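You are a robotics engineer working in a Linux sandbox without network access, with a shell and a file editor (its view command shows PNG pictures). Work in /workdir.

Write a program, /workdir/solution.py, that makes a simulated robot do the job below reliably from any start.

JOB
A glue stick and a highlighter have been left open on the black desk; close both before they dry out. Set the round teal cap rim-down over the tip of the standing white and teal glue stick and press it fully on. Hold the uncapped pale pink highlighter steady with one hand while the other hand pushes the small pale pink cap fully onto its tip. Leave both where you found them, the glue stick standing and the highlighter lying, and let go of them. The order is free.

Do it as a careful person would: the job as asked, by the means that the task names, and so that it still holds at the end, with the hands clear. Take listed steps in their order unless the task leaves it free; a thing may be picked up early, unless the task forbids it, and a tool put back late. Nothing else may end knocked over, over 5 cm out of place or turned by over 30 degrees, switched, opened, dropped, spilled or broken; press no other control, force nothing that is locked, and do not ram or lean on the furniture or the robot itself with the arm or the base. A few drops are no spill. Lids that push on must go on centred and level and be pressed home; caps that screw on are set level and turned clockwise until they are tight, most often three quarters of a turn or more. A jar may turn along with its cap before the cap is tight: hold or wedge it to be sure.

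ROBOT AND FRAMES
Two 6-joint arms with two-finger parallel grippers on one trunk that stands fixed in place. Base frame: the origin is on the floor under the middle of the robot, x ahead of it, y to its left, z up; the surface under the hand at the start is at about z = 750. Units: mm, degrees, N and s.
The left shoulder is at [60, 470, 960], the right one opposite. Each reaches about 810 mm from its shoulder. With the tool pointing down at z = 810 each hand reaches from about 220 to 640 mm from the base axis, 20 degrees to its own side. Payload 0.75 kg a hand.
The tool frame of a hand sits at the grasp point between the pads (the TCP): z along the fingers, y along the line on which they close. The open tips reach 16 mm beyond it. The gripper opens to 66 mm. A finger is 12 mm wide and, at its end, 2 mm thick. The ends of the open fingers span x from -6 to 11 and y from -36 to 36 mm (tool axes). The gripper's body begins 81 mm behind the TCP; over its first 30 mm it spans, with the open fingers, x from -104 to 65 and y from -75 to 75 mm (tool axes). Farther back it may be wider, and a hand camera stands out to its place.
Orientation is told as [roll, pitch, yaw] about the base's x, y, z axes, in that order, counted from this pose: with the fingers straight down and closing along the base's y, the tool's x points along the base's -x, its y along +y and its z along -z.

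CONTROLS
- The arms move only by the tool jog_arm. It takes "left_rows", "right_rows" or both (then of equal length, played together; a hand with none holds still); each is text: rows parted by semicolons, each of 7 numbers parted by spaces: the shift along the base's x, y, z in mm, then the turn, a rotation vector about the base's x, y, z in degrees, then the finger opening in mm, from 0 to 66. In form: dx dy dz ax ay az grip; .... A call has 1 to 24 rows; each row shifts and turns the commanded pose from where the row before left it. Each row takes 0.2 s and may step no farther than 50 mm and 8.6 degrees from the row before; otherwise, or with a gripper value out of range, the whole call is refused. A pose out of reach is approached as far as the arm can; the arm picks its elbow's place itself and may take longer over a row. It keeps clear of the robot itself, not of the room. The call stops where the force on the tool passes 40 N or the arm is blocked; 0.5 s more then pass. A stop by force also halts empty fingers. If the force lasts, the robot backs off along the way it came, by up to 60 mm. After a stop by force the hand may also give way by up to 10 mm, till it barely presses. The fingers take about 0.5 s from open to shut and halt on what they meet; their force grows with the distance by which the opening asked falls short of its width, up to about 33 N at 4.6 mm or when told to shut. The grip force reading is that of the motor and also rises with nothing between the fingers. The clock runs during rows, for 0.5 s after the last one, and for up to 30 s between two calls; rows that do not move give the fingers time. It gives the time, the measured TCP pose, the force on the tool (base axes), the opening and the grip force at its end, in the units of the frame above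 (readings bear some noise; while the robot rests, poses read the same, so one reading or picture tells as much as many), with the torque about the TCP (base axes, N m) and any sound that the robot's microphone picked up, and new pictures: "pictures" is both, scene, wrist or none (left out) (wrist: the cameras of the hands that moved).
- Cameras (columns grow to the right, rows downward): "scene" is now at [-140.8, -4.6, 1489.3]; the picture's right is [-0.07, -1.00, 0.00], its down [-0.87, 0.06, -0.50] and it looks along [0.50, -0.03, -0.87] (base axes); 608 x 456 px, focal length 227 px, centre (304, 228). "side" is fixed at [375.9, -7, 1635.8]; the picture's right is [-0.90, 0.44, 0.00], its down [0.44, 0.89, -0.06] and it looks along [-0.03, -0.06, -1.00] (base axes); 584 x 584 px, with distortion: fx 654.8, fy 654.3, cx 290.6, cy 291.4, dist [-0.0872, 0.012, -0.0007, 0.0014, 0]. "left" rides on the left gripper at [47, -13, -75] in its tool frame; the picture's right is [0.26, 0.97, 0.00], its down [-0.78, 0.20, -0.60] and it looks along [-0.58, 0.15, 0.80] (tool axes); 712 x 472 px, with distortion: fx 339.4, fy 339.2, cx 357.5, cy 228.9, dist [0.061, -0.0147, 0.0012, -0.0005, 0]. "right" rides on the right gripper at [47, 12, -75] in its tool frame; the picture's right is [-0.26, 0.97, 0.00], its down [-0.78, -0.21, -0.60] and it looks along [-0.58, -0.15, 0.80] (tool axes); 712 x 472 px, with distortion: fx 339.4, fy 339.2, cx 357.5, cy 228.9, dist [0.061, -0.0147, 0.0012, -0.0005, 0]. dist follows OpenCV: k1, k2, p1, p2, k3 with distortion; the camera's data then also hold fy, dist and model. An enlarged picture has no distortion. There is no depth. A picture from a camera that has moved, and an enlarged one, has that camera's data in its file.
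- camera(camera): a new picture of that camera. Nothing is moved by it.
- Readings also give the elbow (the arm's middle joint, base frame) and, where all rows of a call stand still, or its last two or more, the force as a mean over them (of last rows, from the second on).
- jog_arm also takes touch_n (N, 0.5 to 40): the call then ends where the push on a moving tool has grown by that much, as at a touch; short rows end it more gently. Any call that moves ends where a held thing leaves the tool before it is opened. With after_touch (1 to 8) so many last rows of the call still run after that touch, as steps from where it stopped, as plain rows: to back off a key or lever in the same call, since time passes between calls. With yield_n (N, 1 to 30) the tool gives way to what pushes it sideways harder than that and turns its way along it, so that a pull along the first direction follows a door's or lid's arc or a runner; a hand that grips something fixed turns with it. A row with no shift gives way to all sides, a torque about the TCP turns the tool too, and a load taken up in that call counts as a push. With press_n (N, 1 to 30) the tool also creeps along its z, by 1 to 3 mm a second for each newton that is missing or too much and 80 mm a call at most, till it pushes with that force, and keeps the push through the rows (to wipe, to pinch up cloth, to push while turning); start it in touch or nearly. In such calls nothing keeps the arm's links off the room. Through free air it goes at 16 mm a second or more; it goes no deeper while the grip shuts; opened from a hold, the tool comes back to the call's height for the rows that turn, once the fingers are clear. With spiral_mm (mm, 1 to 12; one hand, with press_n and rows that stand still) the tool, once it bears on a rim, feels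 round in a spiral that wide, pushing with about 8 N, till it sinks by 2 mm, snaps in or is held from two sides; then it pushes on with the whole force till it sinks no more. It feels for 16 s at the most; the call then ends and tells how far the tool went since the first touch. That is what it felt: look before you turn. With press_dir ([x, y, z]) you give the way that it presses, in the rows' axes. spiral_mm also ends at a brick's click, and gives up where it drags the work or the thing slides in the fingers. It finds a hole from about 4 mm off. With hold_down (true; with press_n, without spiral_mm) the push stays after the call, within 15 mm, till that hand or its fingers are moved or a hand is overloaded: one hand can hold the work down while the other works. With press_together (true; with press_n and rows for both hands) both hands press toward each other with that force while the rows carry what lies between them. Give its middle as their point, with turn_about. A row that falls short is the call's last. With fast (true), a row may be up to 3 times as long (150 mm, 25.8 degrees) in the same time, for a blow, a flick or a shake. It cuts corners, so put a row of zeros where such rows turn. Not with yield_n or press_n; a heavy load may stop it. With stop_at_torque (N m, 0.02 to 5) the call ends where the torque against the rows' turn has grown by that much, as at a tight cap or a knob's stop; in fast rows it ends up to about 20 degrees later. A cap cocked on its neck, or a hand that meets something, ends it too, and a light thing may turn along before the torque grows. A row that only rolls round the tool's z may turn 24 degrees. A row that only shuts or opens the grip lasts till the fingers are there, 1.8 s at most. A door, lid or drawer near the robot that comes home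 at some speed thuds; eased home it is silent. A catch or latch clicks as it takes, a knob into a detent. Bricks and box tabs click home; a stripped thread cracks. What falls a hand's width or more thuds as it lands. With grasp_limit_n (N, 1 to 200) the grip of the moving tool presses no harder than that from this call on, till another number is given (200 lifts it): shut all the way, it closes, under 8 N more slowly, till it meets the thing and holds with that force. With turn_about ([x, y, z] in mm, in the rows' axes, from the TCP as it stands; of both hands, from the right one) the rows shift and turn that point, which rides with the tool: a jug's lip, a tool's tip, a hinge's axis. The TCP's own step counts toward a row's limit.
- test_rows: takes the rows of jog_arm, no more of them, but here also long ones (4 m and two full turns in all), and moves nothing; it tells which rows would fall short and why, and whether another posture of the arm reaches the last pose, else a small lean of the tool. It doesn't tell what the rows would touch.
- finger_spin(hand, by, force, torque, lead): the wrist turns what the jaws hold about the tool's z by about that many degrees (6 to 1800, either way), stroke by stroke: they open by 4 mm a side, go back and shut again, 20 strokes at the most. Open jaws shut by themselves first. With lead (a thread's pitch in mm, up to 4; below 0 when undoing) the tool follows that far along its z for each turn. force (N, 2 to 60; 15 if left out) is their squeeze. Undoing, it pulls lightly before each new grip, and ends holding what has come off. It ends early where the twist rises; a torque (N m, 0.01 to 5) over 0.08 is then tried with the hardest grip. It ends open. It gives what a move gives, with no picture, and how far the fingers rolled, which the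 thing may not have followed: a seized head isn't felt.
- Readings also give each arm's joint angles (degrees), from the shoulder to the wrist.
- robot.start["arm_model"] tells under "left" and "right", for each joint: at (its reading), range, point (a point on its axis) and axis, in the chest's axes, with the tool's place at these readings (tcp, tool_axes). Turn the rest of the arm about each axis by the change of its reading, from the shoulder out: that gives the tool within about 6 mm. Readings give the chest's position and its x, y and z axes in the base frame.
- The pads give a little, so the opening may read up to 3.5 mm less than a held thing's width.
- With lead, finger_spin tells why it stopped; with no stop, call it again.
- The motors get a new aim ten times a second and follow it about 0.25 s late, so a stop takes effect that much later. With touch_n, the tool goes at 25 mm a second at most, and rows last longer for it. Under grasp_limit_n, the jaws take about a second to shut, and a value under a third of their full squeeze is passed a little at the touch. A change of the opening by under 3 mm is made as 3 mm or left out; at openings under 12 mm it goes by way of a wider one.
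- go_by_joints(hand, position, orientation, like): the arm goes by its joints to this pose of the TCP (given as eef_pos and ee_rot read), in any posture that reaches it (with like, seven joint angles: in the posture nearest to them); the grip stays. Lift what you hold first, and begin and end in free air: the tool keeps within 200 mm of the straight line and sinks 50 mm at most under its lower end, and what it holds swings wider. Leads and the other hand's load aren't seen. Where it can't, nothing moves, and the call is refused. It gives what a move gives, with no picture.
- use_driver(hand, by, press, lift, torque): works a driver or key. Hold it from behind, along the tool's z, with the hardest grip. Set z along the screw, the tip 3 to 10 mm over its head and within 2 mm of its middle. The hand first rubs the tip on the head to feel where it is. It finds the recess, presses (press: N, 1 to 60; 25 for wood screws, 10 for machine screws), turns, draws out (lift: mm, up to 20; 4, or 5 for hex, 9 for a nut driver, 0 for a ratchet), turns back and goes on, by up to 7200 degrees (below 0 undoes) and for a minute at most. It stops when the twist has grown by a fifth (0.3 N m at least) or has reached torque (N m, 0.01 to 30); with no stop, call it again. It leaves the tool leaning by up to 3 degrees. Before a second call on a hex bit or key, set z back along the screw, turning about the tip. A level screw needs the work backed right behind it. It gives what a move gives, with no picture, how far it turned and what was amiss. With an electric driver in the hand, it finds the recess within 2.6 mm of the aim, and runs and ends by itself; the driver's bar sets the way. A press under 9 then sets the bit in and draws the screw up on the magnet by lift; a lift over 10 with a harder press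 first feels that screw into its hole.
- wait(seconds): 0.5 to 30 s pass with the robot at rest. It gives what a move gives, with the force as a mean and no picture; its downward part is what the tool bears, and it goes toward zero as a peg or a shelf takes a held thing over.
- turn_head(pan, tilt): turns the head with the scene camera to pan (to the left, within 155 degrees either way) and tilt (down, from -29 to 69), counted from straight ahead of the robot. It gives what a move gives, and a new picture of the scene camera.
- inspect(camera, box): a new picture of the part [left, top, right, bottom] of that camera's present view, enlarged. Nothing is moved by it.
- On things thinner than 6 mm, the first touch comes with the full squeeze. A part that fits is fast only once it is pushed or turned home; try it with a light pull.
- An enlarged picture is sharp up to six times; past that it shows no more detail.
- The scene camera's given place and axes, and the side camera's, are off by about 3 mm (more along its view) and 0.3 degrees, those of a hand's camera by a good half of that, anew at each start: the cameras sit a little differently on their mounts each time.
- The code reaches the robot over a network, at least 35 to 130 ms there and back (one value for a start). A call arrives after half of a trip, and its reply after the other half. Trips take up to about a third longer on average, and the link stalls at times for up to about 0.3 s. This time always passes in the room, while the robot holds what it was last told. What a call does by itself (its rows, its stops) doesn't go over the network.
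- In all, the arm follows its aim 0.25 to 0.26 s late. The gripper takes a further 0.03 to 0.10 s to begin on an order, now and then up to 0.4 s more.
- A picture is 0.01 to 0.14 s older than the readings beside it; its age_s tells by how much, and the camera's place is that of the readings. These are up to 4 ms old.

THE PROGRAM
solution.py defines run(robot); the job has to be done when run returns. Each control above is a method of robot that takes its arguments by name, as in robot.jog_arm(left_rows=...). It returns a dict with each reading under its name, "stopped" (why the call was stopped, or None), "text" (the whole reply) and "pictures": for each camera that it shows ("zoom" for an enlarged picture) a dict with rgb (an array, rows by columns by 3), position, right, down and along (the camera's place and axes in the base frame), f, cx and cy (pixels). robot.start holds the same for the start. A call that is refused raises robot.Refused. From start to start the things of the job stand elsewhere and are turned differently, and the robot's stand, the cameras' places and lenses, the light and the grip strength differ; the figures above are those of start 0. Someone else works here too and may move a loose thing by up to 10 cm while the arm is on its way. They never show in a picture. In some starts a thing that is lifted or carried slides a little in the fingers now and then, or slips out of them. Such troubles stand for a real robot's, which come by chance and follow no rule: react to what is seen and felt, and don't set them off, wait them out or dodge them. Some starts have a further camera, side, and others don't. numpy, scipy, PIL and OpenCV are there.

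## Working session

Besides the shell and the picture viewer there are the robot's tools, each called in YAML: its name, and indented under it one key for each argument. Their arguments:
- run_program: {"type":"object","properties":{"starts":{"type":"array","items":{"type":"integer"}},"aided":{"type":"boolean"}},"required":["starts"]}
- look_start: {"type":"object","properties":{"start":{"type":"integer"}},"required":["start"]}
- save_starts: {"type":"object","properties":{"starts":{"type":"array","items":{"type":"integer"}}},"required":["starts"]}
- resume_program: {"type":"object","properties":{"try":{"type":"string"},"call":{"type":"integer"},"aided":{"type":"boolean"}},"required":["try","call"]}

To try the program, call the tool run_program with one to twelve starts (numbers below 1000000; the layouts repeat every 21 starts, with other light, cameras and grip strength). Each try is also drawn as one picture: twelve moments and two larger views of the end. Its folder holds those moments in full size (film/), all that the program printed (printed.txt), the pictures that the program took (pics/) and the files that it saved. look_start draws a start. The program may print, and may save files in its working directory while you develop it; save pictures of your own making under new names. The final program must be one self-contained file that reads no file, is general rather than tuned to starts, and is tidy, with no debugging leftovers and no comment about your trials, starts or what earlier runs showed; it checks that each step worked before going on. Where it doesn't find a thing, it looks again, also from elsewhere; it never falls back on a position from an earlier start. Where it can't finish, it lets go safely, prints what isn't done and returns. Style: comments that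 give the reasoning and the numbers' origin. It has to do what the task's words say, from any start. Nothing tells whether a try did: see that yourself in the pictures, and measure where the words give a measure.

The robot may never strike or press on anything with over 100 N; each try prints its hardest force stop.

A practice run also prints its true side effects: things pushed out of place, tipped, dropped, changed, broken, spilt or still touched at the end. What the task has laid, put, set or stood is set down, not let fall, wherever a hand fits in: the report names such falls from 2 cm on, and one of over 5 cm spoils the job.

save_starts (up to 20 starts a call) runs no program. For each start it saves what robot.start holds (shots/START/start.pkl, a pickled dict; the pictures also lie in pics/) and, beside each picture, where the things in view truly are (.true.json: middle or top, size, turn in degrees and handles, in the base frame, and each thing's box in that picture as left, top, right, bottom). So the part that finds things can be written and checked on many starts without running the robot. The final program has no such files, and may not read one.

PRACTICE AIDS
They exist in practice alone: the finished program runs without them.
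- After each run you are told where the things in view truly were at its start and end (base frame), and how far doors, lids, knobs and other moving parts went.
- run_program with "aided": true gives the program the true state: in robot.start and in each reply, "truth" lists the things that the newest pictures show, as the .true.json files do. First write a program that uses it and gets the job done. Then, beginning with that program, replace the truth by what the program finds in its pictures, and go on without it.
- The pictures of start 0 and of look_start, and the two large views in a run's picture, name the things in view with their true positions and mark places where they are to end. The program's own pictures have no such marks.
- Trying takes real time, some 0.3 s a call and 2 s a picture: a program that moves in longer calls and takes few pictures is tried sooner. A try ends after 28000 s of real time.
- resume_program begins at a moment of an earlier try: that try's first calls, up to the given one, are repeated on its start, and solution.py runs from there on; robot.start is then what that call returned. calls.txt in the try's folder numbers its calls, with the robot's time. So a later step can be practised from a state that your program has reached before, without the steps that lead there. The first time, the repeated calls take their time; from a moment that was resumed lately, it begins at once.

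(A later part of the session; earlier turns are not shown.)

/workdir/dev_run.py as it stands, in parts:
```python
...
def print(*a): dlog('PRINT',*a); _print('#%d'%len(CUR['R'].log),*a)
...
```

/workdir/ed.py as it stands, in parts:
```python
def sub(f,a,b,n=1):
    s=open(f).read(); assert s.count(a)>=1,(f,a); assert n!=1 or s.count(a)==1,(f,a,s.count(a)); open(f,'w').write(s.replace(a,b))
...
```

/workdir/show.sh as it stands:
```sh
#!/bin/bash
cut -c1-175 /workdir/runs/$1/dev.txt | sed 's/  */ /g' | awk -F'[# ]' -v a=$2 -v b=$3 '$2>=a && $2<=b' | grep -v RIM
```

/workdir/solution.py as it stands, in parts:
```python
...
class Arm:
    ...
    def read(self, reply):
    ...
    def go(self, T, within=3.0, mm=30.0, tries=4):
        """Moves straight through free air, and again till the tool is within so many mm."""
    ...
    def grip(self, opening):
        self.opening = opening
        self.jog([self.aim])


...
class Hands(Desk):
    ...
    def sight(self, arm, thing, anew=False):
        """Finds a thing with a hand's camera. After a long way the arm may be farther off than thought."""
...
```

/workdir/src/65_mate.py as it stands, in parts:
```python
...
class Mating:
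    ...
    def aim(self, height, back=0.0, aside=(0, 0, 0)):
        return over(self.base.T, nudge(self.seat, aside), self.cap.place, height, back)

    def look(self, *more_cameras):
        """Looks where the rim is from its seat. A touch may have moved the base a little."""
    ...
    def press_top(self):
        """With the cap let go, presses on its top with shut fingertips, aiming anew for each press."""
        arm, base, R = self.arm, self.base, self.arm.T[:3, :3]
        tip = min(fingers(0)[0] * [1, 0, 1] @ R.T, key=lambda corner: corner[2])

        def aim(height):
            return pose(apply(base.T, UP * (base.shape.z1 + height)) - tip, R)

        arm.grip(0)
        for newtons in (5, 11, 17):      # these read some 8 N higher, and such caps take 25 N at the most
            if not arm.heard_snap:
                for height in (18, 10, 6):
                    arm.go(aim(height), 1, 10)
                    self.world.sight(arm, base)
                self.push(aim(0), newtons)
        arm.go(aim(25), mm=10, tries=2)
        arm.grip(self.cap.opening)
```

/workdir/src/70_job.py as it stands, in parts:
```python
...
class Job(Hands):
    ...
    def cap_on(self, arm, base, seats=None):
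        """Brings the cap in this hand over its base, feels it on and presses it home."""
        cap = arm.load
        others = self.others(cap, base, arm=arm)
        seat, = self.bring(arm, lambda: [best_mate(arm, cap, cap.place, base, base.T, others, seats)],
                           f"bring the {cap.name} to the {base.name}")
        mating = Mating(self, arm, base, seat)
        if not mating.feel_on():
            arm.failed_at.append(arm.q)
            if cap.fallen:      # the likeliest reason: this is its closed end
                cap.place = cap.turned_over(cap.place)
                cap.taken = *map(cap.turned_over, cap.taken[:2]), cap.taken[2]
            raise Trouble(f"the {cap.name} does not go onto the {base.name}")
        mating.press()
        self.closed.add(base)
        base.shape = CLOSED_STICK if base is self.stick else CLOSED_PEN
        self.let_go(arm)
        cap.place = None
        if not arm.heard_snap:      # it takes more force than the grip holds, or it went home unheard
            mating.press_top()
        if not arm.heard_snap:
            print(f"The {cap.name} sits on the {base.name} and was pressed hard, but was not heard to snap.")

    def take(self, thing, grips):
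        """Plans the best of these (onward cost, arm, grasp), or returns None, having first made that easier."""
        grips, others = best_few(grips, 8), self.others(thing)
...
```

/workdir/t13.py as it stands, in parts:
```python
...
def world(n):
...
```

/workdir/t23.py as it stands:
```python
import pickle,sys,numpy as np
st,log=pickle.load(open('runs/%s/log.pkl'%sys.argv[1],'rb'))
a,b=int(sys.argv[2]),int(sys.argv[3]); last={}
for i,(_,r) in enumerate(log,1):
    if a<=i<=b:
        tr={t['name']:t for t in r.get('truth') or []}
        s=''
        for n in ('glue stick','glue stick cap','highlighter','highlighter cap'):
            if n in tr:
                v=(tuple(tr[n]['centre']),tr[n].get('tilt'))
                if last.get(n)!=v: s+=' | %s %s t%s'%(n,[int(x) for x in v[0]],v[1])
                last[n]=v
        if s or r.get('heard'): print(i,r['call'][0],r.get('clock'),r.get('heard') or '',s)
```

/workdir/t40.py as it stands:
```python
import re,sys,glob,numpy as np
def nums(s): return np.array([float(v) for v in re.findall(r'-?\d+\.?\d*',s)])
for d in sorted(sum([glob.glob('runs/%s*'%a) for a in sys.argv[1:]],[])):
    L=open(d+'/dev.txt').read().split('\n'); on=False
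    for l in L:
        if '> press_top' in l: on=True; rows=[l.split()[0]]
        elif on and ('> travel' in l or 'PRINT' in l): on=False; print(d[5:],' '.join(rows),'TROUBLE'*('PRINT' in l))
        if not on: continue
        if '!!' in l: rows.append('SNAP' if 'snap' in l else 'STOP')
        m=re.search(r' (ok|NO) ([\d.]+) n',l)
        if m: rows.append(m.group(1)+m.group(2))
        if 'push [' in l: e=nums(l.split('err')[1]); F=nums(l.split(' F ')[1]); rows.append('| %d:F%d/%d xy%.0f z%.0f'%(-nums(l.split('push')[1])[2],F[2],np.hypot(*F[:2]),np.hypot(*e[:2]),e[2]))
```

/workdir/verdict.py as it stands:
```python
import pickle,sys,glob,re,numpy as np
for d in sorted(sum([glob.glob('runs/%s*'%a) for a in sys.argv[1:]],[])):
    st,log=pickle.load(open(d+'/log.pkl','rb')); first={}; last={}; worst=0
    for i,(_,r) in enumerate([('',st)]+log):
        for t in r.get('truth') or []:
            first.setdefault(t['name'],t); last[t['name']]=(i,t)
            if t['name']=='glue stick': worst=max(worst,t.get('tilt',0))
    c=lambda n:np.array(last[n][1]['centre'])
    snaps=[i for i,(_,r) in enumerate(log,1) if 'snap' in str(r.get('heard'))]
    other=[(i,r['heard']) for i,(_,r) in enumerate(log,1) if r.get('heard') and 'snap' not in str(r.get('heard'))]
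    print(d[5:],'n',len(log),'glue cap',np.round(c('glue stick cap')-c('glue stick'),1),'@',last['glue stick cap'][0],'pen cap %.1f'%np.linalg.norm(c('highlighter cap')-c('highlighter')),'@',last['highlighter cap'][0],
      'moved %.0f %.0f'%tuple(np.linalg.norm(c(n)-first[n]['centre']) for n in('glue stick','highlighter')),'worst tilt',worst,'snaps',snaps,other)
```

```bash
cd /workdir && python3 t40.py 032; python3 verdict.py 032; ./show.sh 032_start36 96 113 | cut -c1-180; python3 t23.py 032_start36 96 118; python3 t23.py 032_start37 150 172
```

```text
032_start36 #68 ok0.71 ok0.61 NO0.39 ok0.54 | 5:F9/5 xy1 z2 ok0.67 ok0.61 ok0.62 SNAP | 11:F6/10 xy2 z1 ok0.72 ok0.63 NO0.35 NO0.41 TROUBLE
032_start36 #223 ok0.80 ok0.80 ok0.79 SNAP | 5:F4/13 xy0 z-2 ok0.84 ok0.86 ok0.83 | 11:F4/3 xy3 z-1 ok0.87 ok0.89 ok0.85 | 17:F8/1 xy1 z-2 TROUBLE
032_start37 #93 ok0.73 ok0.85 ok0.84 | 5:F11/3 xy2 z0 ok0.59 ok0.70 ok0.48 SNAP | 11:F7/9 xy2 z-2 
032_start37 #299 ok0.86 ok0.81 ok0.87 | 5:F8/1 xy1 z0 ok0.61 ok0.68 ok0.71 SNAP | 11:F4/3 xy1 z-6 ok0.78 ok0.62 ok0.65 STOP TROUBLE
032_start39 #82 ok0.78 ok0.76 ok0.81 | 5:F8/2 xy2 z-0 ok0.69 ok0.69 ok0.69 SNAP | 11:F7/12 xy4 z-2 ok0.94 ok0.94 ok0.94 | 17:F12/0 xy3 z-0 TROUBLE
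032_start39 #231 ok0.91 ok0.89 ok0.88 | 5:F6/12 xy3 z-4 ok0.66 ok0.63 ok0.60 SNAP | 11:F-3/18 xy3 z-12 
032_start36 n 291 glue cap [ 0.  0. 39.] @ 291 pen cap 70.7 @ 286 moved 1 1 worst tilt 1 snaps [99, 236] []
032_start37 n 364 glue cap [ 0.  0. 39.] @ 364 pen cap 70.7 @ 359 moved 1 1 worst tilt 1 snaps [112, 322] []
032_start39 n 286 glue cap [ 0.  0. 39.] @ 286 pen cap 71.4 @ 286 moved 1 5 worst tilt 3 snaps [111, 255] []
#96 r go [442.6 98.3 865.2] err [-0.6 0.3 -3.2 0.1 0.2 0. ] F [3.5 3. 4.5] gap 0.0 
#97 r go [442.3 98.1 865.3] err [-0.9 0.1 -3.2 -0.4 0.2 0. ] F [-3.6 -4.2 -5.2] gap 0.0 
#98 r glue stick ok 0.62 n100 [ 0. -0.3 1. ] [-0.2 -0.8 0.1] doubt [1.8 0.4] err [-3.6 -2.9 7.4] tilt 0
#99 !! snap None
#99 r go [444. 95.6 863.8] err [ 0.8 -2.3 1.3 -0.2 -0. -0.1] F [-7.7 -7.8 6.6] gap 0.0 push [ -0. -0.1 -11. ]
#100 r go [443. 98.1 872.6] err [-0.2 0.1 -7.9 -0.6 0.2 0. ] F [-0.4 -0.5 -8.1] gap 0.0 
#101 r go [442.8 98.7 877.6] err [-0.4 0.7 -2.8 0.4 -0.3 0.5] F [17.4 18.8 -5.8] gap 0.0 
#102 r go [443. 96.9 878.2] err [-0.2 -1.1 -2.2 -0.2 0.2 -0.2] F [ 7.8 8.6 -6.9] gap 0.0 
#103 r go [442.3 98.6 879.4] err [-0.9 0.6 -1. 0.2 -0.2 -0.1] F [18.3 18.6 -6.1] gap 0.0 
#104 r glue stick ok 0.72 n100 [ 0.1 -1.7 -0. ] [ 0.9 4.4 -0.2] doubt [1.6 0.3] err [-3.6 -2.9 7.4] tilt 0
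#105 r go [442.1 97.1 875.9] err [-1.1 -0.9 3.4 0.4 -0.1 0.2] F [2.2 3.6 5.4] gap 0.0 
#106 r go [442.2 95. 867.4] err [-0.9 -3. -5. -0.6 0.4 -0.2] F [-11.5 -13.1 4.4] gap 0.0 
#107 r go [442.9 97.5 869.9] err [-0.2 -0.5 -2.5 -0.2 0.3 -0.2] F [-14.6 -17.2 4.1] gap 0.0 
#108 r go [443.1 98.9 871.7] err [-0. 0.9 -0.8 -0.1 -0.3 0.4] F [ -8.3 -10.3 -0.7] gap 0.0 
#109 r glue stick ok 0.63 n100 [-0.2 0.1 -0.1] [ 0.5 2.6 -0.2] doubt [1.9 0.3] err [-3.6 -2.9 7.4] tilt 0
#110 r go [444.1 100. 873.5] err [ 1. 2. 5.1 0.4 -0.6 0.1] F [ 9.8 11.5 -0.4] gap 0.0 
#111 r go [442.7 97.7 868.1] err [-0.5 -0.3 -0.3 0.3 0.2 -0.2] F [3.2 4.1 3.7] gap 0.0 
#112 r glue stick NO 0.35 n100 [-0.2 0.3 -0.4] [ 0. 0.9 -0. ] doubt [1.4 0.3] err [-3.6 -2.9 7.4] tilt 0
#113 r glue stick NO 0.41 n100 [-0.7 0.3 -0.2] [-0.5 -1.3 -0.4] doubt [1.4 0.3] err [-3.6 -2.9 7.4] tilt 0
#113 PRINT Beginning anew: the glue stick is not where it was.
#113 > recover
96 jog_arm 112.5   | glue stick [449, 108, 791] t0 | glue stick cap [449, 108, 831] t0 | highlighter [329, -81, 756] t90 | highlighter cap [382, -71, 768] t0
97 jog_arm 113.2   | glue stick cap [450, 108, 831] t0
99 jog_arm 115.6 snap  | glue stick cap [449, 108, 830] t0
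150 jog_arm 132.4   | glue stick [381, 44, 791] t0 | glue stick cap [381, 44, 830] t0 | highlighter [329, -81, 756] t90 | highlighter cap [570, 191, 810] t2
151 jog_arm 133.4   | highlighter cap [570, 191, 809] t2
152 go_by_joints 134.7   | highlighter cap [569, 191, 809] t2
153 go_by_joints 135.9   | highlighter cap [569, 191, 808] t2
158 jog_arm 138.8   | highlighter cap [569, 191, 807] t2
159 jog_arm 139.7   | highlighter cap [568, 191, 807] t2
163 jog_arm 143.2   | highlighter cap [568, 192, 806] t2
167 jog_arm 146.3   | highlighter [331, -82, 756] t90
169 jog_arm 150.5   | highlighter [338, -75, 756] t90 | highlighter cap [568, 191, 805] t2
```

```bash
cd /workdir && python3 - <<'E'
from ed import *
sub('src/65_mate.py','''                    arm.go(aim(height), 1, 10)
                    self.world.sight(arm, base)
''','''                    arm.go(aim(height), 1, 10)
                    self.world.look(arm.hand, [base])
''')
sub('src/65_mate.py','''        arm.grip(0)
        for newtons in (5, 11, 17):''','''        self.world.sight(arm, base)
        arm.grip(0)
        for newtons in (5, 11, 17):''')
sub('src/70_job.py','''        if not arm.heard_snap:      # it takes more force than the grip holds, or it went home unheard
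            mating.press_top()
        if not arm.heard_snap:
            print(f"The {cap.name} sits on the {base.name} and was pressed hard, but was not heard to snap.")
''','''        try:
            if not arm.heard_snap:      # it takes more force than the grip holds, or it went home unheard
                mating.press_top()
        finally:
            if not arm.heard_snap:
                print(f"Perhaps not done: the {cap.name} was pressed onto the {base.name}, but no snap was heard.")
''')
E
./build.sh; python3 - <<'E'
# names that are defined but never used
import ast,re,collections
s=open('/workdir/solution.py').read(); t=ast.parse(s)
words=collections.Counter(n.id if isinstance(n,ast.Name) else n.attr for n in ast.walk(t) if isinstance(n,(ast.Name,ast.Attribute)) and isinstance(n.ctx,ast.Load))
for n in ast.walk(t):
    if isinstance(n,(ast.FunctionDef,ast.ClassDef)) and not words[n.name] and not n.name.startswith('__'): print('def',n.name)
    if isinstance(n,ast.Attribute) and isinstance(n.ctx,ast.Store) and not words[n.attr]: print('attr',n.attr)
    if isinstance(n,ast.Name) and isinstance(n.ctx,ast.Store) and not words[n.id] and n.id!='_': print('name',n.id)
    if isinstance(n,(ast.Import,ast.ImportFrom)):
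        for a in n.names:
            if not words[a.asname or a.name]: print('import',a.name)
for f in ast.walk(t):
    if isinstance(f,ast.FunctionDef):
        loads={n.id for n in ast.walk(f) if isinstance(n,ast.Name) and isinstance(n.ctx,ast.Load)}
        for a in f.args.args:
            if a.arg not in loads and a.arg!='self': print('arg',f.name,a.arg)
        for n in ast.walk(f):
            if isinstance(n,ast.Name) and isinstance(n.ctx,ast.Store) and n.id not in loads and n.id!='_': print('local',f.name,n.id)
E
awk 'length>120{print FILENAME": "FNR": "length}' src/*.py; ./build.sh dev_run.py
```

```text
1562 solution.py
attr force
1665 solution.py
```

run_program:
  starts: [46,47,48,49,50,51,52,53,54,55,56,57]
  aided: true

```text
start 46: the program ran to its end; ended at 304 s after 311 calls; force stops 0; side effects: none; picture: runs/033_start46/film.png
truly, at the start (base frame, mm): glue stick middle [418.0, 16.0, 791.0], turned 38.0 degrees; highlighter middle [364.0, -116.0, 756.0], turned -45.0 degrees; highlighter cap middle [417.0, -106.0, 768.0], turned -135.0 degrees; glue stick cap middle [523.0, 43.0, 767.0], turned -135.0 degrees; review notepad middle [479.0, -340.0, 752.0], turned -134.0 degrees; bead bracelet middle [556.0, -236.0, 755.0], turned -135.0 degrees; flower ruler middle [548.0, -302.0, 751.0], turned -134.0 degrees; chilli sticker sheet middle [402.0, -430.0, 750.0], its own corners [[381.0, -324.0, 750.0], [295.0, -413.0, 751.0], [424.0, -537.0, 750.0], [510.0, -448.0, 750.0]], 100% lying open; reading sticker middle [610.0, -193.0, 750.0], turned -135.0 degrees; bouquet sticker middle [608.0, -277.0, 750.0], turned -135.0 degrees
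truly, at the end (base frame, mm): glue stick middle [417.0, 16.0, 791.0], turned 37.0 degrees; highlighter middle [368.0, -113.0, 756.0], turned -45.0 degrees; chilli sticker sheet middle [402.0, -430.0, 750.0], its own corners [[381.0, -324.0, 750.0], [295.0, -413.0, 751.0], [424.0, -537.0, 750.0], [510.0, -448.0, 750.0]], 100% lying open; eye patch sachet middle [307.0, -498.0, 754.0], turned -130.0 degrees; tube cap middle [387.0, -492.0, 764.0], turned 42.0 degrees; review notepad middle [479.0, -340.0, 752.0], turned -134.0 degrees; hand cream tube middle [424.0, -534.0, 760.0], turned 42.0 degrees; face mask sachet middle [251.0, -568.0, 751.0], turned -133.0 degrees; flower ruler middle [548.0, -302.0, 751.0], turned -134.0 degrees; cushion sticker middle [547.0, -422.0, 750.0], turned -135.0 degrees; bead bracelet middle [556.0, -236.0, 755.0], turned -135.0 degrees; lip mask sachet middle [394.0, -584.0, 752.0], turned -134.0 degrees; glue stick cap middle [417.0, 16.0, 830.0], turned -92.0 degrees; dark rose sticker middle [576.0, -384.0, 750.0], turned -135.0 degrees; highlighter cap middle [418.0, -62.0, 756.0], turned -45.0 degrees; index tab pack middle [522.0, -556.0, 751.0], turned -136.0 degrees
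truly, parts that move: ink pad lid turns from 0 (shut) to 180 (open) degrees: 180 at the start, 180 to 180 on the way, 180 at the end
real 641s cpu 97s

start 47: the program ran to its end; ended at 194 s after 207 calls; force stops 0; side effects: none; picture: runs/033_start47/film.png
truly, at the start (base frame, mm): glue stick middle [469.0, 9.0, 791.0], turned 88.0 degrees; highlighter middle [329.0, -81.0, 756.0], turned -45.0 degrees; glue stick cap middle [488.0, 78.0, 767.0], turned -135.0 degrees; highlighter cap middle [382.0, -71.0, 768.0], turned -135.0 degrees; review notepad middle [443.0, -305.0, 752.0], turned -134.0 degrees; bead bracelet middle [520.0, -200.0, 755.0], turned -135.0 degrees; flower ruler middle [513.0, -266.0, 751.0], turned -134.0 degrees
truly, at the end (base frame, mm): glue stick middle [468.0, 10.0, 791.0], turned 88.0 degrees; highlighter middle [329.0, -79.0, 756.0], turned -45.0 degrees; chilli sticker sheet middle [367.0, -395.0, 750.0], its own corners [[345.0, -289.0, 750.0], [260.0, -377.0, 751.0], [389.0, -502.0, 750.0], [474.0, -413.0, 750.0]], 100% lying open; tube cap middle [351.0, -457.0, 764.0], turned 42.0 degrees; eye patch sachet middle [272.0, -463.0, 754.0], turned -130.0 degrees; review notepad middle [443.0, -305.0, 752.0], turned -134.0 degrees; hand cream tube middle [388.0, -499.0, 760.0], turned 42.0 degrees; cushion sticker middle [511.0, -387.0, 750.0], turned -135.0 degrees; face mask sachet middle [216.0, -533.0, 751.0], turned -133.0 degrees; flower ruler middle [513.0, -266.0, 751.0], turned -134.0 degrees; lip mask sachet middle [359.0, -549.0, 752.0], turned -134.0 degrees; dark rose sticker middle [540.0, -349.0, 750.0], turned -135.0 degrees; bead bracelet middle [520.0, -200.0, 755.0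], turned -135.0 degrees; index tab pack middle [487.0, -520.0, 751.0], turned -136.0 degrees; tweezer arm middle [538.0, -443.0, 754.0], turned to -0.0 degrees (shut 0.0, open 3.0); tweezers middle [539.0, -449.0, 751.0], turned -42.0 degrees
truly, parts that move: tweezer arm turns from 0 (shut) to 3 (open) degrees: -0 at the start, -0 to -0 on the way, -0 at the end; ink pad lid turns from 0 (shut) to 180 (open) degrees: 180 at the start, 180 to 180 on the way, 180 at the end
real 433s cpu 53s

start 48: the program ran to its end; ended at 331 s after 309 calls; force stops 0; side effects: none; picture: runs/033_start48/film.png
truly, at the start (base frame, mm): glue stick middle [324.0, -20.0, 791.0], turned -61.0 degrees; highlighter middle [294.0, -116.0, 756.0], turned -45.0 degrees; highlighter cap middle [347.0, -106.0, 768.0], turned -135.0 degrees; glue stick cap middle [453.0, 43.0, 767.0], turned -135.0 degrees; bead bracelet middle [485.0, -236.0, 755.0], turned -135.0 degrees; review notepad middle [408.0, -340.0, 752.0], turned -134.0 degrees; flower ruler middle [477.0, -302.0, 751.0], turned -134.0 degrees; reading sticker middle [539.0, -193.0, 750.0], turned -135.0 degrees; bouquet sticker middle [537.0, -277.0, 750.0], turned -135.0 degrees; blossom note pack middle [591.0, -140.0, 751.0], turned -135.0 degrees; library card sticker middle [577.0, -238.0, 750.0], turned -135.0 degrees; chilli sticker sheet middle [332.0, -430.0, 750.0], its own corners [[310.0, -324.0, 750.0], [225.0, -413.0, 751.0], [354.0, -537.0, 750.0], [439.0, -448.0, 750.0]], 100% lying open; dark rose sticker middle [505.0, -384.0, 750.0], turned -135.0 degrees; coffee sticker middle [634.0, -181.0, 751.0], turned -135.0 degrees; cushion sticker middle [476.0, -422.0,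 750.0], turned -135.0 degrees; potion sticker middle [632.0, -256.0, 750.0], turned -135.0 degrees
truly, at the end (base frame, mm): glue stick middle [323.0, -22.0, 791.0], turned -61.0 degrees; highlighter middle [296.0, -114.0, 756.0], turned -45.0 degrees; review notepad middle [408.0, -340.0, 752.0], turned -134.0 degrees; chilli sticker sheet middle [332.0, -430.0, 750.0], its own corners [[310.0, -324.0, 750.0], [225.0, -413.0, 751.0], [354.0, -537.0, 750.0], [439.0, -448.0, 750.0]], 100% lying open; tube cap middle [316.0, -492.0, 764.0], turned 42.0 degrees; flower ruler middle [477.0, -302.0, 751.0], turned -134.0 degrees; eye patch sachet middle [237.0, -498.0, 754.0], turned -130.0 degrees; cushion sticker middle [476.0, -422.0, 750.0], turned -135.0 degrees; hand cream tube middle [353.0, -534.0, 760.0], turned 42.0 degrees; bead bracelet middle [485.0, -236.0, 755.0], turned -135.0 degrees; dark rose sticker middle [505.0, -384.0, 750.0], turned -135.0 degrees; bouquet sticker middle [537.0, -277.0, 750.0], turned -135.0 degrees; glue stick cap middle [323.0, -22.0, 830.0], turned -149.0 degrees; tweezer arm middle [503.0, -479.0, 754.0], turned to -0.0 degrees (shut 0.0, open 3.0); tweezers middle [504.0, -484.0, 751.0], turned -42.0 degrees; lip mask sachet middle [323.0, -584.0, 752.0], turned -134.0 degrees
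truly, parts that move: tweezer arm turns from 0 (shut) to 3 (open) degrees: -0 at the start, -0 to -0 on the way, -0 at the end; ink pad lid turns from 0 (shut) to 180 (open) degrees: 180 at the start, 180 to 180 on the way, 180 at the end
real 684s cpu 98s

start 49: the program ran to its end; ended at 258 s after 272 calls; force stops 0; side effects: none; picture: runs/033_start49/film.png
truly, at the start (base frame, mm): glue stick middle [396.0, -3.0, 791.0], turned -84.0 degrees; highlighter middle [258.0, -81.0, 756.0], turned -45.0 degrees; glue stick cap middle [417.0, 78.0, 767.0], turned -135.0 degrees; highlighter cap middle [311.0, -71.0, 768.0], turned -135.0 degrees; bead bracelet middle [450.0, -200.0, 755.0], turned -135.0 degrees; review notepad middle [372.0, -305.0, 752.0], turned -134.0 degrees; flower ruler middle [442.0, -266.0, 751.0], turned -134.0 degrees; reading sticker middle [504.0, -158.0, 750.0], turned -135.0 degrees; bouquet sticker middle [502.0, -242.0, 750.0], turned -135.0 degrees; library card sticker middle [542.0, -203.0, 750.0], turned -135.0 degrees; chilli sticker sheet middle [296.0, -395.0, 750.0], its own corners [[275.0, -289.0, 750.0], [189.0, -377.0, 751.0], [318.0, -502.0, 750.0], [404.0, -413.0, 750.0]], 100% lying open; blossom note pack middle [556.0, -105.0, 751.0], turned -135.0 degrees; dark rose sticker middle [470.0, -349.0, 750.0], turned -135.0 degrees; cushion sticker middle [441.0, -387.0, 750.0], turned -135.0 degrees; tube cap middle [281.0, -457.0, 764.0], turned 42.0 degrees; coffee sticker middle [599.0, -146.0, 751.0], turned -135.0 degrees
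truly, at the end (base frame, mm): glue stick middle [396.0, -4.0, 791.0], turned -84.0 degrees; highlighter middle [261.0, -77.0, 756.0], turned -45.0 degrees; chilli sticker sheet middle [296.0, -395.0, 750.0], its own corners [[275.0, -289.0, 750.0], [189.0, -377.0, 751.0], [318.0, -502.0, 750.0], [404.0, -413.0, 750.0]], 100% lying open; review notepad middle [372.0, -305.0, 752.0], turned -134.0 degrees; tube cap middle [281.0, -457.0, 764.0], turned 42.0 degrees; cushion sticker middle [441.0, -387.0, 750.0], turned -135.0 degrees; hand cream tube middle [317.0, -499.0, 760.0], turned 42.0 degrees; flower ruler middle [442.0, -266.0, 751.0], turned -134.0 degrees; eye patch sachet middle [201.0, -463.0, 754.0], turned -130.0 degrees; dark rose sticker middle [470.0, -349.0, 750.0], turned -135.0 degrees; bead bracelet middle [450.0, -200.0, 755.0], turned -135.0 degrees; tweezer arm middle [468.0, -443.0, 754.0], turned to -0.0 degrees (shut 0.0, open 3.0); tweezers middle [469.0, -449.0, 751.0], turned -42.0 degrees; rose bookmark middle [459.0, -469.0, 751.0], its own corners [[415.0, -401.0, 751.0], [387.0, -431.0, 750.0], [503.0, -537.0, 750.0], [530.0, -506.0, 750.0]], 100% lying open; index tab pack middle [416.0, -520.0, 751.0], turned -136.0 degrees; lip mask sachet middle [288.0, -549.0, 752.0], turned -134.0 degrees
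truly, parts that move: tweezer arm turns from 0 (shut) to 3 (open) degrees: -0 at the start, -0 to -0 on the way, -0 at the end
real 542s cpu 61s

start 50: the program ran to its end; ended at 286 s after 280 calls; force stops 0; side effects: none; picture: runs/033_start50/film.png
truly, at the start (base frame, mm): glue stick middle [436.0, -18.0, 791.0], turned 130.0 degrees; highlighter middle [364.0, -116.0, 756.0], turned -45.0 degrees; highlighter cap middle [417.0, -106.0, 768.0], turned -135.0 degrees; glue stick cap middle [523.0, 42.0, 767.0], turned -135.0 degrees; review notepad middle [478.0, -340.0, 752.0], turned -134.0 degrees; bead bracelet middle [556.0, -236.0, 755.0], turned -135.0 degrees; flower ruler middle [548.0, -302.0, 751.0], turned -134.0 degrees; chilli sticker sheet middle [402.0, -430.0, 750.0], its own corners [[381.0, -324.0, 750.0], [295.0, -413.0, 751.0], [424.0, -537.0, 750.0], [510.0, -448.0, 750.0]], 100% lying open; reading sticker middle [610.0, -194.0, 750.0], turned -135.0 degrees; bouquet sticker middle [608.0, -277.0, 750.0], turned -135.0 degrees; tube cap middle [387.0, -492.0, 764.0], turned 42.0 degrees; blossom note pack middle [662.0, -140.0, 751.0], turned -135.0 degrees; eye patch sachet middle [307.0, -498.0, 754.0], turned -130.0 degrees; library card sticker middle [648.0, -239.0, 750.0], turned -135.0 degrees; dark rose sticker middle [576.0, -384.0, 750.0], turned -135.0 degrees; cushion sticker middle [547.0, -422.0, 750.0], turned -135.0 degrees
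truly, at the end (base frame, mm): glue stick middle [437.0, -19.0, 791.0], turned 135.0 degrees; highlighter middle [367.0, -113.0, 756.0], turned -45.0 degrees; chilli sticker sheet middle [402.0, -430.0, 750.0], its own corners [[381.0, -324.0, 750.0], [295.0, -413.0, 751.0], [424.0, -537.0, 750.0], [510.0, -448.0, 750.0]], 100% lying open; tube cap middle [387.0, -492.0, 764.0], turned 42.0 degrees; eye patch sachet middle [307.0, -498.0, 754.0], turned -130.0 degrees; review notepad middle [478.0, -340.0, 752.0], turned -134.0 degrees; hand cream tube middle [424.0, -534.0, 760.0], turned 42.0 degrees; flower ruler middle [548.0, -302.0, 751.0], turned -134.0 degrees; face mask sachet middle [251.0, -568.0, 751.0], turned -133.0 degrees; cushion sticker middle [547.0, -422.0, 750.0], turned -135.0 degrees; bead bracelet middle [556.0, -236.0, 755.0], turned -135.0 degrees; lip mask sachet middle [394.0, -584.0, 752.0], turned -134.0 degrees; dark rose sticker middle [576.0, -384.0, 750.0], turned -135.0 degrees; glue stick cap middle [437.0, -19.0, 830.0], turned -135.0 degrees; highlighter cap middle [417.0, -63.0, 756.0], turned -45.0 degrees; index tab pack middle [522.0, -556.0, 751.0], turned -136.0 degrees
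truly, parts that move: tweezer arm turns from 0 (shut) to 3 (open) degrees: -0 at the start, -0 to -0 on the way, -0 at the end; ink pad lid turns from 0 (shut) to 180 (open) degrees: 180 at the start, 180 to 180 on the way, 180 at the end
#79 Beginning anew: the left arm was stopped: its aim was out of reach.
#80 While letting go: the left hand is held up on its way.
#81 While letting go: the left hand is held up on its way.
#82 While letting go: the left hand is held up on its way.
#83 While letting go: the left hand is held up on its way.
#84 Beginning anew: the left hand is held up on its way.
#85 While letting go: the left hand is held up on its way.
real 598s cpu 98s

start 51: the program ran to its end; ended at 236 s after 239 calls; force stops 0; side effects: none; picture: runs/033_start51/film.png
truly, at the start (base frame, mm): glue stick middle [531.0, -23.0, 791.0], turned -115.0 degrees; highlighter middle [329.0, -81.0, 756.0], turned -45.0 degrees; highlighter cap middle [382.0, -71.0, 768.0], turned -135.0 degrees; bead bracelet middle [520.0, -200.0, 755.0], turned -135.0 degrees; review notepad middle [443.0, -305.0, 752.0], turned -134.0 degrees; flower ruler middle [513.0, -266.0, 751.0], turned -134.0 degrees; glue stick cap middle [488.0, 78.0, 767.0], turned -135.0 degrees; reading sticker middle [574.0, -158.0, 750.0], turned -135.0 degrees; bouquet sticker middle [573.0, -242.0, 750.0], turned -135.0 degrees; chilli sticker sheet middle [367.0, -395.0, 750.0], its own corners [[345.0, -289.0, 750.0], [260.0, -377.0, 751.0], [389.0, -502.0, 750.0], [474.0, -413.0, 750.0]], 100% lying open; blossom note pack middle [626.0, -105.0, 751.0], turned -135.0 degrees; library card sticker middle [612.0, -203.0, 750.0], turned -135.0 degrees; dark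 rose sticker middle [540.0, -349.0, 750.0], turned -135.0 degrees; cushion sticker middle [511.0, -387.0, 750.0], turned -135.0 degrees; tube cap middle [351.0, -457.0, 764.0], turned 42.0 degrees; coffee sticker middle [669.0, -146.0, 751.0], turned -135.0 degrees
truly, at the end (base frame, mm): glue stick middle [532.0, -23.0, 791.0], turned -116.0 degrees; highlighter middle [330.0, -79.0, 756.0], turned -45.0 degrees; chilli sticker sheet middle [367.0, -395.0, 750.0], its own corners [[345.0, -289.0, 750.0], [260.0, -377.0, 751.0], [389.0, -502.0, 750.0], [474.0, -413.0, 750.0]], 100% lying open; tube cap middle [351.0, -457.0, 764.0], turned 42.0 degrees; eye patch sachet middle [272.0, -463.0, 754.0], turned -130.0 degrees; review notepad middle [443.0, -305.0, 752.0], turned -134.0 degrees; hand cream tube middle [388.0, -499.0, 760.0], turned 42.0 degrees; cushion sticker middle [511.0, -387.0, 750.0], turned -135.0 degrees; flower ruler middle [513.0, -266.0, 751.0], turned -134.0 degrees; face mask sachet middle [216.0, -533.0, 751.0], turned -133.0 degrees; lip mask sachet middle [359.0, -549.0, 752.0], turned -134.0 degrees; dark rose sticker middle [540.0, -349.0, 750.0], turned -135.0 degrees; bead bracelet middle [520.0, -200.0, 755.0], turned -135.0 degrees; index tab pack middle [487.0, -520.0, 751.0], turned -136.0 degrees; tweezer arm middle [538.0, -443.0, 754.0], turned to -0.0 degrees (shut 0.0, open 3.0); tweezers middle [539.0, -449.0, 751.0], turned -42.0 degrees
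truly, parts that move: tweezer arm turns from 0 (shut) to 3 (open) degrees: -0 at the start, -0 to -0 on the way, -0 at the end; ink pad lid turns from 0 (shut) to 180 (open) degrees: 180 at the start, 180 to 180 on the way, 180 at the end
real 516s cpu 61s

start 52: the program ran to its end; ended at 226 s after 251 calls; force stops 0; side effects: none; picture: runs/033_start52/film.png
truly, at the start (base frame, mm): glue stick middle [393.0, 37.0, 791.0], turned -98.0 degrees; highlighter middle [364.0, -116.0, 756.0], turned -45.0 degrees; highlighter cap middle [417.0, -106.0, 768.0], turned -135.0 degrees; bead bracelet middle [556.0, -236.0, 755.0], turned -135.0 degrees; glue stick cap middle [523.0, 43.0, 767.0], turned -135.0 degrees; review notepad middle [479.0, -340.0, 752.0], turned -134.0 degrees; flower ruler middle [548.0, -302.0, 751.0], turned -134.0 degrees; reading sticker middle [610.0, -193.0, 750.0], turned -135.0 degrees; bouquet sticker middle [608.0, -277.0, 750.0], turned -135.0 degrees; chilli sticker sheet middle [402.0, -430.0, 750.0], its own corners [[381.0, -324.0, 750.0], [295.0, -413.0, 751.0], [424.0, -537.0, 750.0], [510.0, -448.0, 750.0]], 100% lying open; blossom note pack middle [662.0, -140.0, 751.0], turned -135.0 degrees; library card sticker middle [648.0, -238.0, 750.0], turned -135.0 degrees; dark rose sticker middle [576.0, -384.0, 750.0], turned -135.0 degrees; cushion sticker middle [547.0, -422.0, 750.0], turned -135.0 degrees; tube cap middle [387.0, -492.0, 764.0], turned 42.0 degrees; coffee sticker middle [705.0, -181.0, 751.0], turned -135.0 degrees
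truly, at the end (base frame, mm): glue stick middle [394.0, 37.0, 791.0], turned -98.0 degrees; highlighter middle [364.0, -116.0, 756.0], turned -45.0 degrees; chilli sticker sheet middle [402.0, -430.0, 750.0], its own corners [[381.0, -324.0, 750.0], [295.0, -413.0, 751.0], [424.0, -537.0, 750.0], [510.0, -448.0, 750.0]], 100% lying open; tube cap middle [387.0, -492.0, 764.0], turned 42.0 degrees; eye patch sachet middle [307.0, -498.0, 754.0], turned -130.0 degrees; review notepad middle [479.0, -340.0, 752.0], turned -134.0 degrees; hand cream tube middle [424.0, -534.0, 760.0], turned 42.0 degrees; glue stick cap middle [394.0, 37.0, 830.0], turned -157.0 degrees; flower ruler middle [548.0, -302.0, 751.0], turned -134.0 degrees; face mask sachet middle [251.0, -568.0, 751.0], turned -133.0 degrees; cushion sticker middle [547.0, -422.0, 750.0], turned -135.0 degrees; bead bracelet middle [556.0, -236.0, 755.0], turned -135.0 degrees; lip mask sachet middle [394.0, -584.0, 752.0], turned -134.0 degrees; dark rose sticker middle [576.0, -384.0, 750.0], turned -135.0 degrees; highlighter cap middle [415.0, -66.0, 756.0], turned 133.0 degrees; index tab pack middle [522.0, -556.0, 751.0], turned -136.0 degrees
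truly, parts that move: tweezer arm turns from 0 (shut) to 3 (open) degrees: -0 at the start, -0 to -0 on the way, -0 at the end; ink pad lid turns from 0 (shut) to 180 (open) degrees: 180 at the start, 180 to 180 on the way, 180 at the end
real 506s cpu 65s

start 53: the program ran to its end; ended at 229 s after 243 calls; force stops 0; side effects: none; picture: runs/033_start53/film.png
truly, at the start (base frame, mm): glue stick middle [462.0, -43.0, 791.0], turned 136.0 degrees; highlighter middle [329.0, -81.0, 756.0], turned -45.0 degrees; highlighter cap middle [382.0, -71.0, 768.0], turned -135.0 degrees; review notepad middle [443.0, -305.0, 752.0], turned -134.0 degrees; bead bracelet middle [520.0, -200.0, 755.0], turned -135.0 degrees; flower ruler middle [513.0, -266.0, 751.0], turned -134.0 degrees; glue stick cap middle [488.0, 78.0, 767.0], turned -135.0 degrees; reading sticker middle [574.0, -158.0, 750.0], turned -135.0 degrees; bouquet sticker middle [573.0, -242.0, 750.0], turned -135.0 degrees; chilli sticker sheet middle [367.0, -395.0, 750.0], its own corners [[345.0, -289.0, 750.0], [260.0, -377.0, 751.0], [389.0, -502.0, 750.0], [474.0, -413.0, 750.0]], 100% lying open; dark rose sticker middle [540.0, -349.0, 750.0], turned -135.0 degrees; library card sticker middle [612.0, -203.0, 750.0], turned -135.0 degrees; cushion sticker middle [511.0, -387.0, 750.0], turned -135.0 degrees; blossom note pack middle [626.0, -105.0, 751.0], turned -135.0 degrees; tube cap middle [351.0, -457.0, 764.0], turned 42.0 degrees; book coaster middle [604.0, -347.0, 752.0], turned -135.0 degrees
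truly, at the end (base frame, mm): glue stick middle [463.0, -45.0, 791.0], turned 135.0 degrees; highlighter middle [330.0, -78.0, 756.0], turned -45.0 degrees; chilli sticker sheet middle [367.0, -395.0, 750.0], its own corners [[345.0, -289.0, 750.0], [260.0, -377.0, 751.0], [389.0, -502.0, 750.0], [474.0, -413.0, 750.0]], 100% lying open; tube cap middle [351.0, -457.0, 764.0], turned 42.0 degrees; review notepad middle [443.0, -305.0, 752.0], turned -134.0 degrees; eye patch sachet middle [272.0, -463.0, 754.0], turned -130.0 degrees; hand cream tube middle [388.0, -499.0, 760.0], turned 42.0 degrees; flower ruler middle [513.0, -266.0, 751.0], turned -134.0 degrees; cushion sticker middle [511.0, -387.0, 750.0], turned -135.0 degrees; face mask sachet middle [216.0, -533.0, 751.0], turned -133.0 degrees; dark rose sticker middle [540.0, -349.0, 750.0], turned -135.0 degrees; lip mask sachet middle [359.0, -549.0, 752.0], turned -134.0 degrees; bead bracelet middle [520.0, -200.0, 755.0], turned -135.0 degrees; glue stick cap middle [463.0, -45.0, 830.0], turned -124.0 degrees; index tab pack middle [487.0, -520.0, 751.0], turned -136.0 degrees; tweezer arm middle [538.0, -443.0, 754.0], turned to -0.0 degrees (shut 0.0, open 3.0)
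truly, parts that move: tweezer arm turns from 0 (shut) to 3 (open) degrees: -0 at the start, -0 to -0 on the way, -0 at the end
real 498s cpu 60s

start 54: the program ran to its end; ended at 210 s after 216 calls; force stops 0; side effects: none; picture: runs/033_start54/film.png
truly, at the start (base frame, mm): glue stick middle [392.0, 69.0, 791.0], turned -122.0 degrees; highlighter middle [329.0, -81.0, 756.0], turned -45.0 degrees; highlighter cap middle [382.0, -71.0, 768.0], turned -135.0 degrees; glue stick cap middle [488.0, 78.0, 767.0], turned -135.0 degrees; bead bracelet middle [520.0, -200.0, 755.0], turned -135.0 degrees; review notepad middle [443.0, -305.0, 752.0], turned -134.0 degrees; flower ruler middle [513.0, -266.0, 751.0], turned -134.0 degrees; reading sticker middle [574.0, -158.0, 750.0], turned -135.0 degrees; bouquet sticker middle [573.0, -241.0, 750.0], turned -135.0 degrees; blossom note pack middle [626.0, -104.0, 751.0], turned -135.0 degrees; chilli sticker sheet middle [367.0, -395.0, 750.0], its own corners [[345.0, -289.0, 750.0], [260.0, -377.0, 751.0], [389.0, -501.0, 750.0], [474.0, -413.0, 750.0]], 100% lying open; library card sticker middle [613.0, -203.0, 750.0], turned -135.0 degrees; dark rose sticker middle [540.0, -349.0, 750.0], turned -135.0 degrees; cushion sticker middle [511.0, -387.0, 750.0], turned -135.0 degrees; coffee sticker middle [669.0, -146.0, 751.0], turned -135.0 degrees; tube cap middle [351.0, -457.0, 764.0], turned 42.0 degrees
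truly, at the end (base frame, mm): glue stick middle [394.0, 69.0, 791.0], turned -123.0 degrees; highlighter middle [330.0, -79.0, 756.0], turned -45.0 degrees; chilli sticker sheet middle [367.0, -395.0, 750.0], its own corners [[345.0, -289.0, 750.0], [260.0, -377.0, 751.0], [389.0, -501.0, 750.0], [474.0, -413.0, 750.0]], 100% lying open; tube cap middle [351.0, -457.0, 764.0], turned 42.0 degrees; eye patch sachet middle [272.0, -463.0, 754.0], turned -130.0 degrees; review notepad middle [443.0, -305.0, 752.0], turned -134.0 degrees; hand cream tube middle [388.0, -499.0, 760.0], turned 42.0 degrees; glue stick cap middle [394.0, 69.0, 830.0], turned -78.0 degrees; face mask sachet middle [216.0, -533.0, 751.0], turned -133.0 degrees; cushion sticker middle [511.0, -387.0, 750.0], turned -135.0 degrees; lip mask sachet middle [359.0, -549.0, 752.0], turned -134.0 degrees; flower ruler middle [513.0, -266.0, 751.0], turned -134.0 degrees; dark rose sticker middle [540.0, -349.0, 750.0], turned -135.0 degrees; bead bracelet middle [520.0, -200.0, 755.0], turned -135.0 degrees; index tab pack middle [487.0, -520.0, 751.0], turned -136.0 degrees; tweezer arm middle [538.0, -443.0, 754.0], turned to -0.0 degrees (shut 0.0, open 3.0)
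truly, parts that move: tweezer arm turns from 0 (shut) to 3 (open) degrees: -0 at the start, -0 to -0 on the way, -0 at the end; ink pad lid turns from 0 (shut) to 180 (open) degrees: 180 at the start, 180 to 180 on the way, 180 at the end
real 442s cpu 49s

start 55: the program ran to its end; ended at 325 s after 358 calls; force stops 0; side effects: none; picture: runs/033_start55/film.png
truly, at the start (base frame, mm): glue stick middle [542.0, -9.0, 791.0], turned -37.0 degrees; highlighter middle [364.0, -116.0, 756.0], turned -45.0 degrees; highlighter cap middle [417.0, -106.0, 768.0], turned -135.0 degrees; glue stick cap middle [523.0, 42.0, 767.0], turned -135.0 degrees; bead bracelet middle [556.0, -236.0, 755.0], turned -135.0 degrees; review notepad middle [478.0, -340.0, 752.0], turned -134.0 degrees; flower ruler middle [548.0, -302.0, 751.0], turned -134.0 degrees; reading sticker middle [610.0, -194.0, 750.0], turned -135.0 degrees; chilli sticker sheet middle [402.0, -430.0, 750.0], its own corners [[381.0, -324.0, 750.0], [295.0, -413.0, 751.0], [424.0, -537.0, 750.0], [510.0, -448.0, 750.0]], 100% lying open; bouquet sticker middle [608.0, -277.0, 750.0], turned -135.0 degrees; blossom note pack middle [662.0, -140.0, 751.0], turned -135.0 degrees; library card sticker middle [648.0, -239.0, 750.0], turned -135.0 degrees; tube cap middle [387.0, -492.0, 764.0], turned 42.0 degrees; dark rose sticker middle [576.0, -384.0, 750.0], turned -135.0 degrees
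truly, at the end (base frame, mm): glue stick middle [544.0, -10.0, 791.0], turned -36.0 degrees; highlighter middle [367.0, -114.0, 756.0], turned -45.0 degrees; chilli sticker sheet middle [402.0, -430.0, 750.0], its own corners [[381.0, -324.0, 750.0], [295.0, -413.0, 751.0], [424.0, -537.0, 750.0], [510.0, -448.0, 750.0]], 100% lying open; review notepad middle [478.0, -340.0, 752.0], turned -134.0 degrees; tube cap middle [387.0, -492.0, 764.0], turned 42.0 degrees; eye patch sachet middle [307.0, -498.0, 754.0], turned -130.0 degrees; hand cream tube middle [424.0, -534.0, 760.0], turned 42.0 degrees; flower ruler middle [548.0, -302.0, 751.0], turned -134.0 degrees; face mask sachet middle [251.0, -568.0, 751.0], turned -133.0 degrees; cushion sticker middle [547.0, -422.0, 750.0], turned -135.0 degrees; bead bracelet middle [556.0, -236.0, 755.0], turned -135.0 degrees; dark rose sticker middle [576.0, -384.0, 750.0], turned -135.0 degrees; lip mask sachet middle [394.0, -584.0, 752.0], turned -134.0 degrees; highlighter cap middle [417.0, -63.0, 756.0], turned 135.0 degrees; bouquet sticker middle [608.0, -277.0, 750.0], turned -135.0 degrees; tweezer arm middle [574.0, -479.0, 754.0], turned to -0.0 degrees (shut 0.0, open 3.0)
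truly, parts that move: ink pad lid turns from 0 (shut) to 180 (open) degrees: 180 at the start, 180 to 180 on the way, 180 at the end; tweezer arm turns from 0 (shut) to 3 (open) degrees: -0 at the start, -0 to -0 on the way, -0 at the end
real 683s cpu 86s

start 56: the program ran to its end; ended at 272 s after 257 calls; force stops 0; side effects: none; picture: runs/033_start56/film.png
truly, at the start (base frame, mm): glue stick middle [387.0, -28.0, 791.0], turned 164.0 degrees; highlighter middle [329.0, -152.0, 756.0], turned -45.0 degrees; highlighter cap middle [382.0, -141.0, 768.0], turned -135.0 degrees; bead bracelet middle [520.0, -271.0, 755.0], turned -135.0 degrees; review notepad middle [443.0, -376.0, 752.0], turned -134.0 degrees; glue stick cap middle [488.0, 7.0, 767.0], turned -135.0 degrees; flower ruler middle [513.0, -337.0, 751.0], turned -134.0 degrees; reading sticker middle [574.0, -229.0, 750.0], turned -135.0 degrees; bouquet sticker middle [573.0, -312.0, 750.0], turned -135.0 degrees; blossom note pack middle [626.0, -175.0, 751.0], turned -135.0 degrees; library card sticker middle [612.0, -274.0, 750.0], turned -135.0 degrees; chilli sticker sheet middle [367.0, -466.0, 750.0], its own corners [[345.0, -359.0, 750.0], [260.0, -448.0, 751.0], [389.0, -572.0, 750.0], [474.0, -483.0, 750.0]], 100% lying open; dark rose sticker middle [540.0, -419.0, 750.0], turned -135.0 degrees; coffee sticker middle [669.0, -217.0, 751.0], turned -135.0 degrees; cushion sticker middle [511.0, -457.0, 750.0], turned -135.0 degrees; potion sticker middle [667.0, -291.0, 750.0], turned -135.0 degrees
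truly, at the end (base frame, mm): glue stick middle [387.0, -28.0, 791.0], turned 165.0 degrees; highlighter middle [325.0, -165.0, 756.0], turned -45.0 degrees; review notepad middle [443.0, -376.0, 752.0], turned -134.0 degrees; chilli sticker sheet middle [367.0, -466.0, 750.0], its own corners [[345.0, -359.0, 750.0], [260.0, -448.0, 751.0], [389.0, -572.0, 750.0], [474.0, -483.0, 750.0]], 100% lying open; tube cap middle [351.0, -528.0, 764.0], turned 42.0 degrees; eye patch sachet middle [272.0, -534.0, 754.0], turned -130.0 degrees; flower ruler middle [513.0, -337.0, 751.0], turned -134.0 degrees; highlighter cap middle [376.0, -114.0, 756.0], turned 135.0 degrees; bead bracelet middle [520.0, -271.0, 755.0], turned -135.0 degrees; glue stick cap middle [387.0, -28.0, 830.0], turned -118.0 degrees; hand cream tube middle [388.0, -570.0, 760.0], turned 42.0 degrees; cushion sticker middle [511.0, -457.0, 750.0], turned -135.0 degrees; dark rose sticker middle [540.0, -419.0, 750.0], turned -135.0 degrees; bouquet sticker middle [573.0, -312.0, 750.0], turned -135.0 degrees; reading sticker middle [574.0, -229.0, 750.0], turned -135.0 degrees; face mask sachet middle [216.0, -604.0, 751.0], turned -133.0 degrees
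truly, parts that move: tweezer arm turns from 0 (shut) to 3 (open) degrees: -0 at the start, -0 to -0 on the way, -0 at the end; ink pad lid turns from 0 (shut) to 180 (open) degrees: 180 at the start, 180 to 180 on the way, 180 at the end
real 597s cpu 95s

start 57: the program ran to its end; ended at 393 s after 458 calls; force stops 0; side effects: none; picture: runs/033_start57/film.png
truly, at the start (base frame, mm): glue stick middle [449.0, 107.0, 791.0], turned -169.0 degrees; highlighter middle [329.0, -81.0, 756.0], turned -45.0 degrees; highlighter cap middle [382.0, -71.0, 768.0], turned -135.0 degrees; glue stick cap middle [488.0, 78.0, 767.0], turned -135.0 degrees; bead bracelet middle [520.0, -200.0, 755.0], turned -135.0 degrees; review notepad middle [443.0, -305.0, 752.0], turned -134.0 degrees; reading sticker middle [574.0, -158.0, 750.0], turned -135.0 degrees; flower ruler middle [513.0, -266.0, 751.0], turned -134.0 degrees; blossom note pack middle [626.0, -105.0, 751.0], turned -135.0 degrees; bouquet sticker middle [573.0, -242.0, 750.0], turned -135.0 degrees; library card sticker middle [612.0, -203.0, 750.0], turned -135.0 degrees; chilli sticker sheet middle [367.0, -395.0, 750.0], its own corners [[345.0, -289.0, 750.0], [260.0, -377.0, 751.0], [389.0, -502.0, 750.0], [474.0, -413.0, 750.0]], 100% lying open; dark rose sticker middle [540.0, -349.0, 750.0], turned -135.0 degrees; coffee sticker middle [669.0, -146.0, 751.0], turned -135.0 degrees; cushion sticker middle [511.0, -387.0, 750.0], turned -135.0 degrees; torn sticker middle [684.0, -16.0, 750.0], turned -123.0 degrees
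truly, at the end (base frame, mm): glue stick middle [451.0, 109.0, 791.0], turned -172.0 degrees; highlighter middle [331.0, -77.0, 756.0], turned -45.0 degrees; chilli sticker sheet middle [367.0, -395.0, 750.0], its own corners [[345.0, -289.0, 750.0], [260.0, -377.0, 751.0], [389.0, -502.0, 750.0], [474.0, -413.0, 750.0]], 100% lying open; tube cap middle [351.0, -457.0, 764.0], turned 42.0 degrees; eye patch sachet middle [272.0, -463.0, 754.0], turned -130.0 degrees; review notepad middle [443.0, -305.0, 752.0], turned -134.0 degrees; hand cream tube middle [388.0, -499.0, 760.0], turned 42.0 degrees; glue stick cap middle [451.0, 109.0, 830.0], turned -150.0 degrees; cushion sticker middle [511.0, -387.0, 750.0], turned -135.0 degrees; flower ruler middle [513.0, -266.0, 751.0], turned -134.0 degrees; face mask sachet middle [216.0, -533.0, 751.0], turned -133.0 degrees; lip mask sachet middle [359.0, -549.0, 752.0], turned -134.0 degrees; dark rose sticker middle [540.0, -349.0, 750.0], turned -135.0 degrees; bead bracelet middle [520.0, -200.0, 755.0], turned -135.0 degrees; index tab pack middle [487.0, -520.0, 751.0], turned -136.0 degrees; tweezer arm middle [538.0, -443.0, 754.0], turned to -0.0 degrees (shut 0.0, open 3.0)
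truly, parts that move: tweezer arm turns from 0 (shut) to 3 (open) degrees: -0 at the start, -0 to -0 on the way, -0 at the end
real 908s cpu 172s
```

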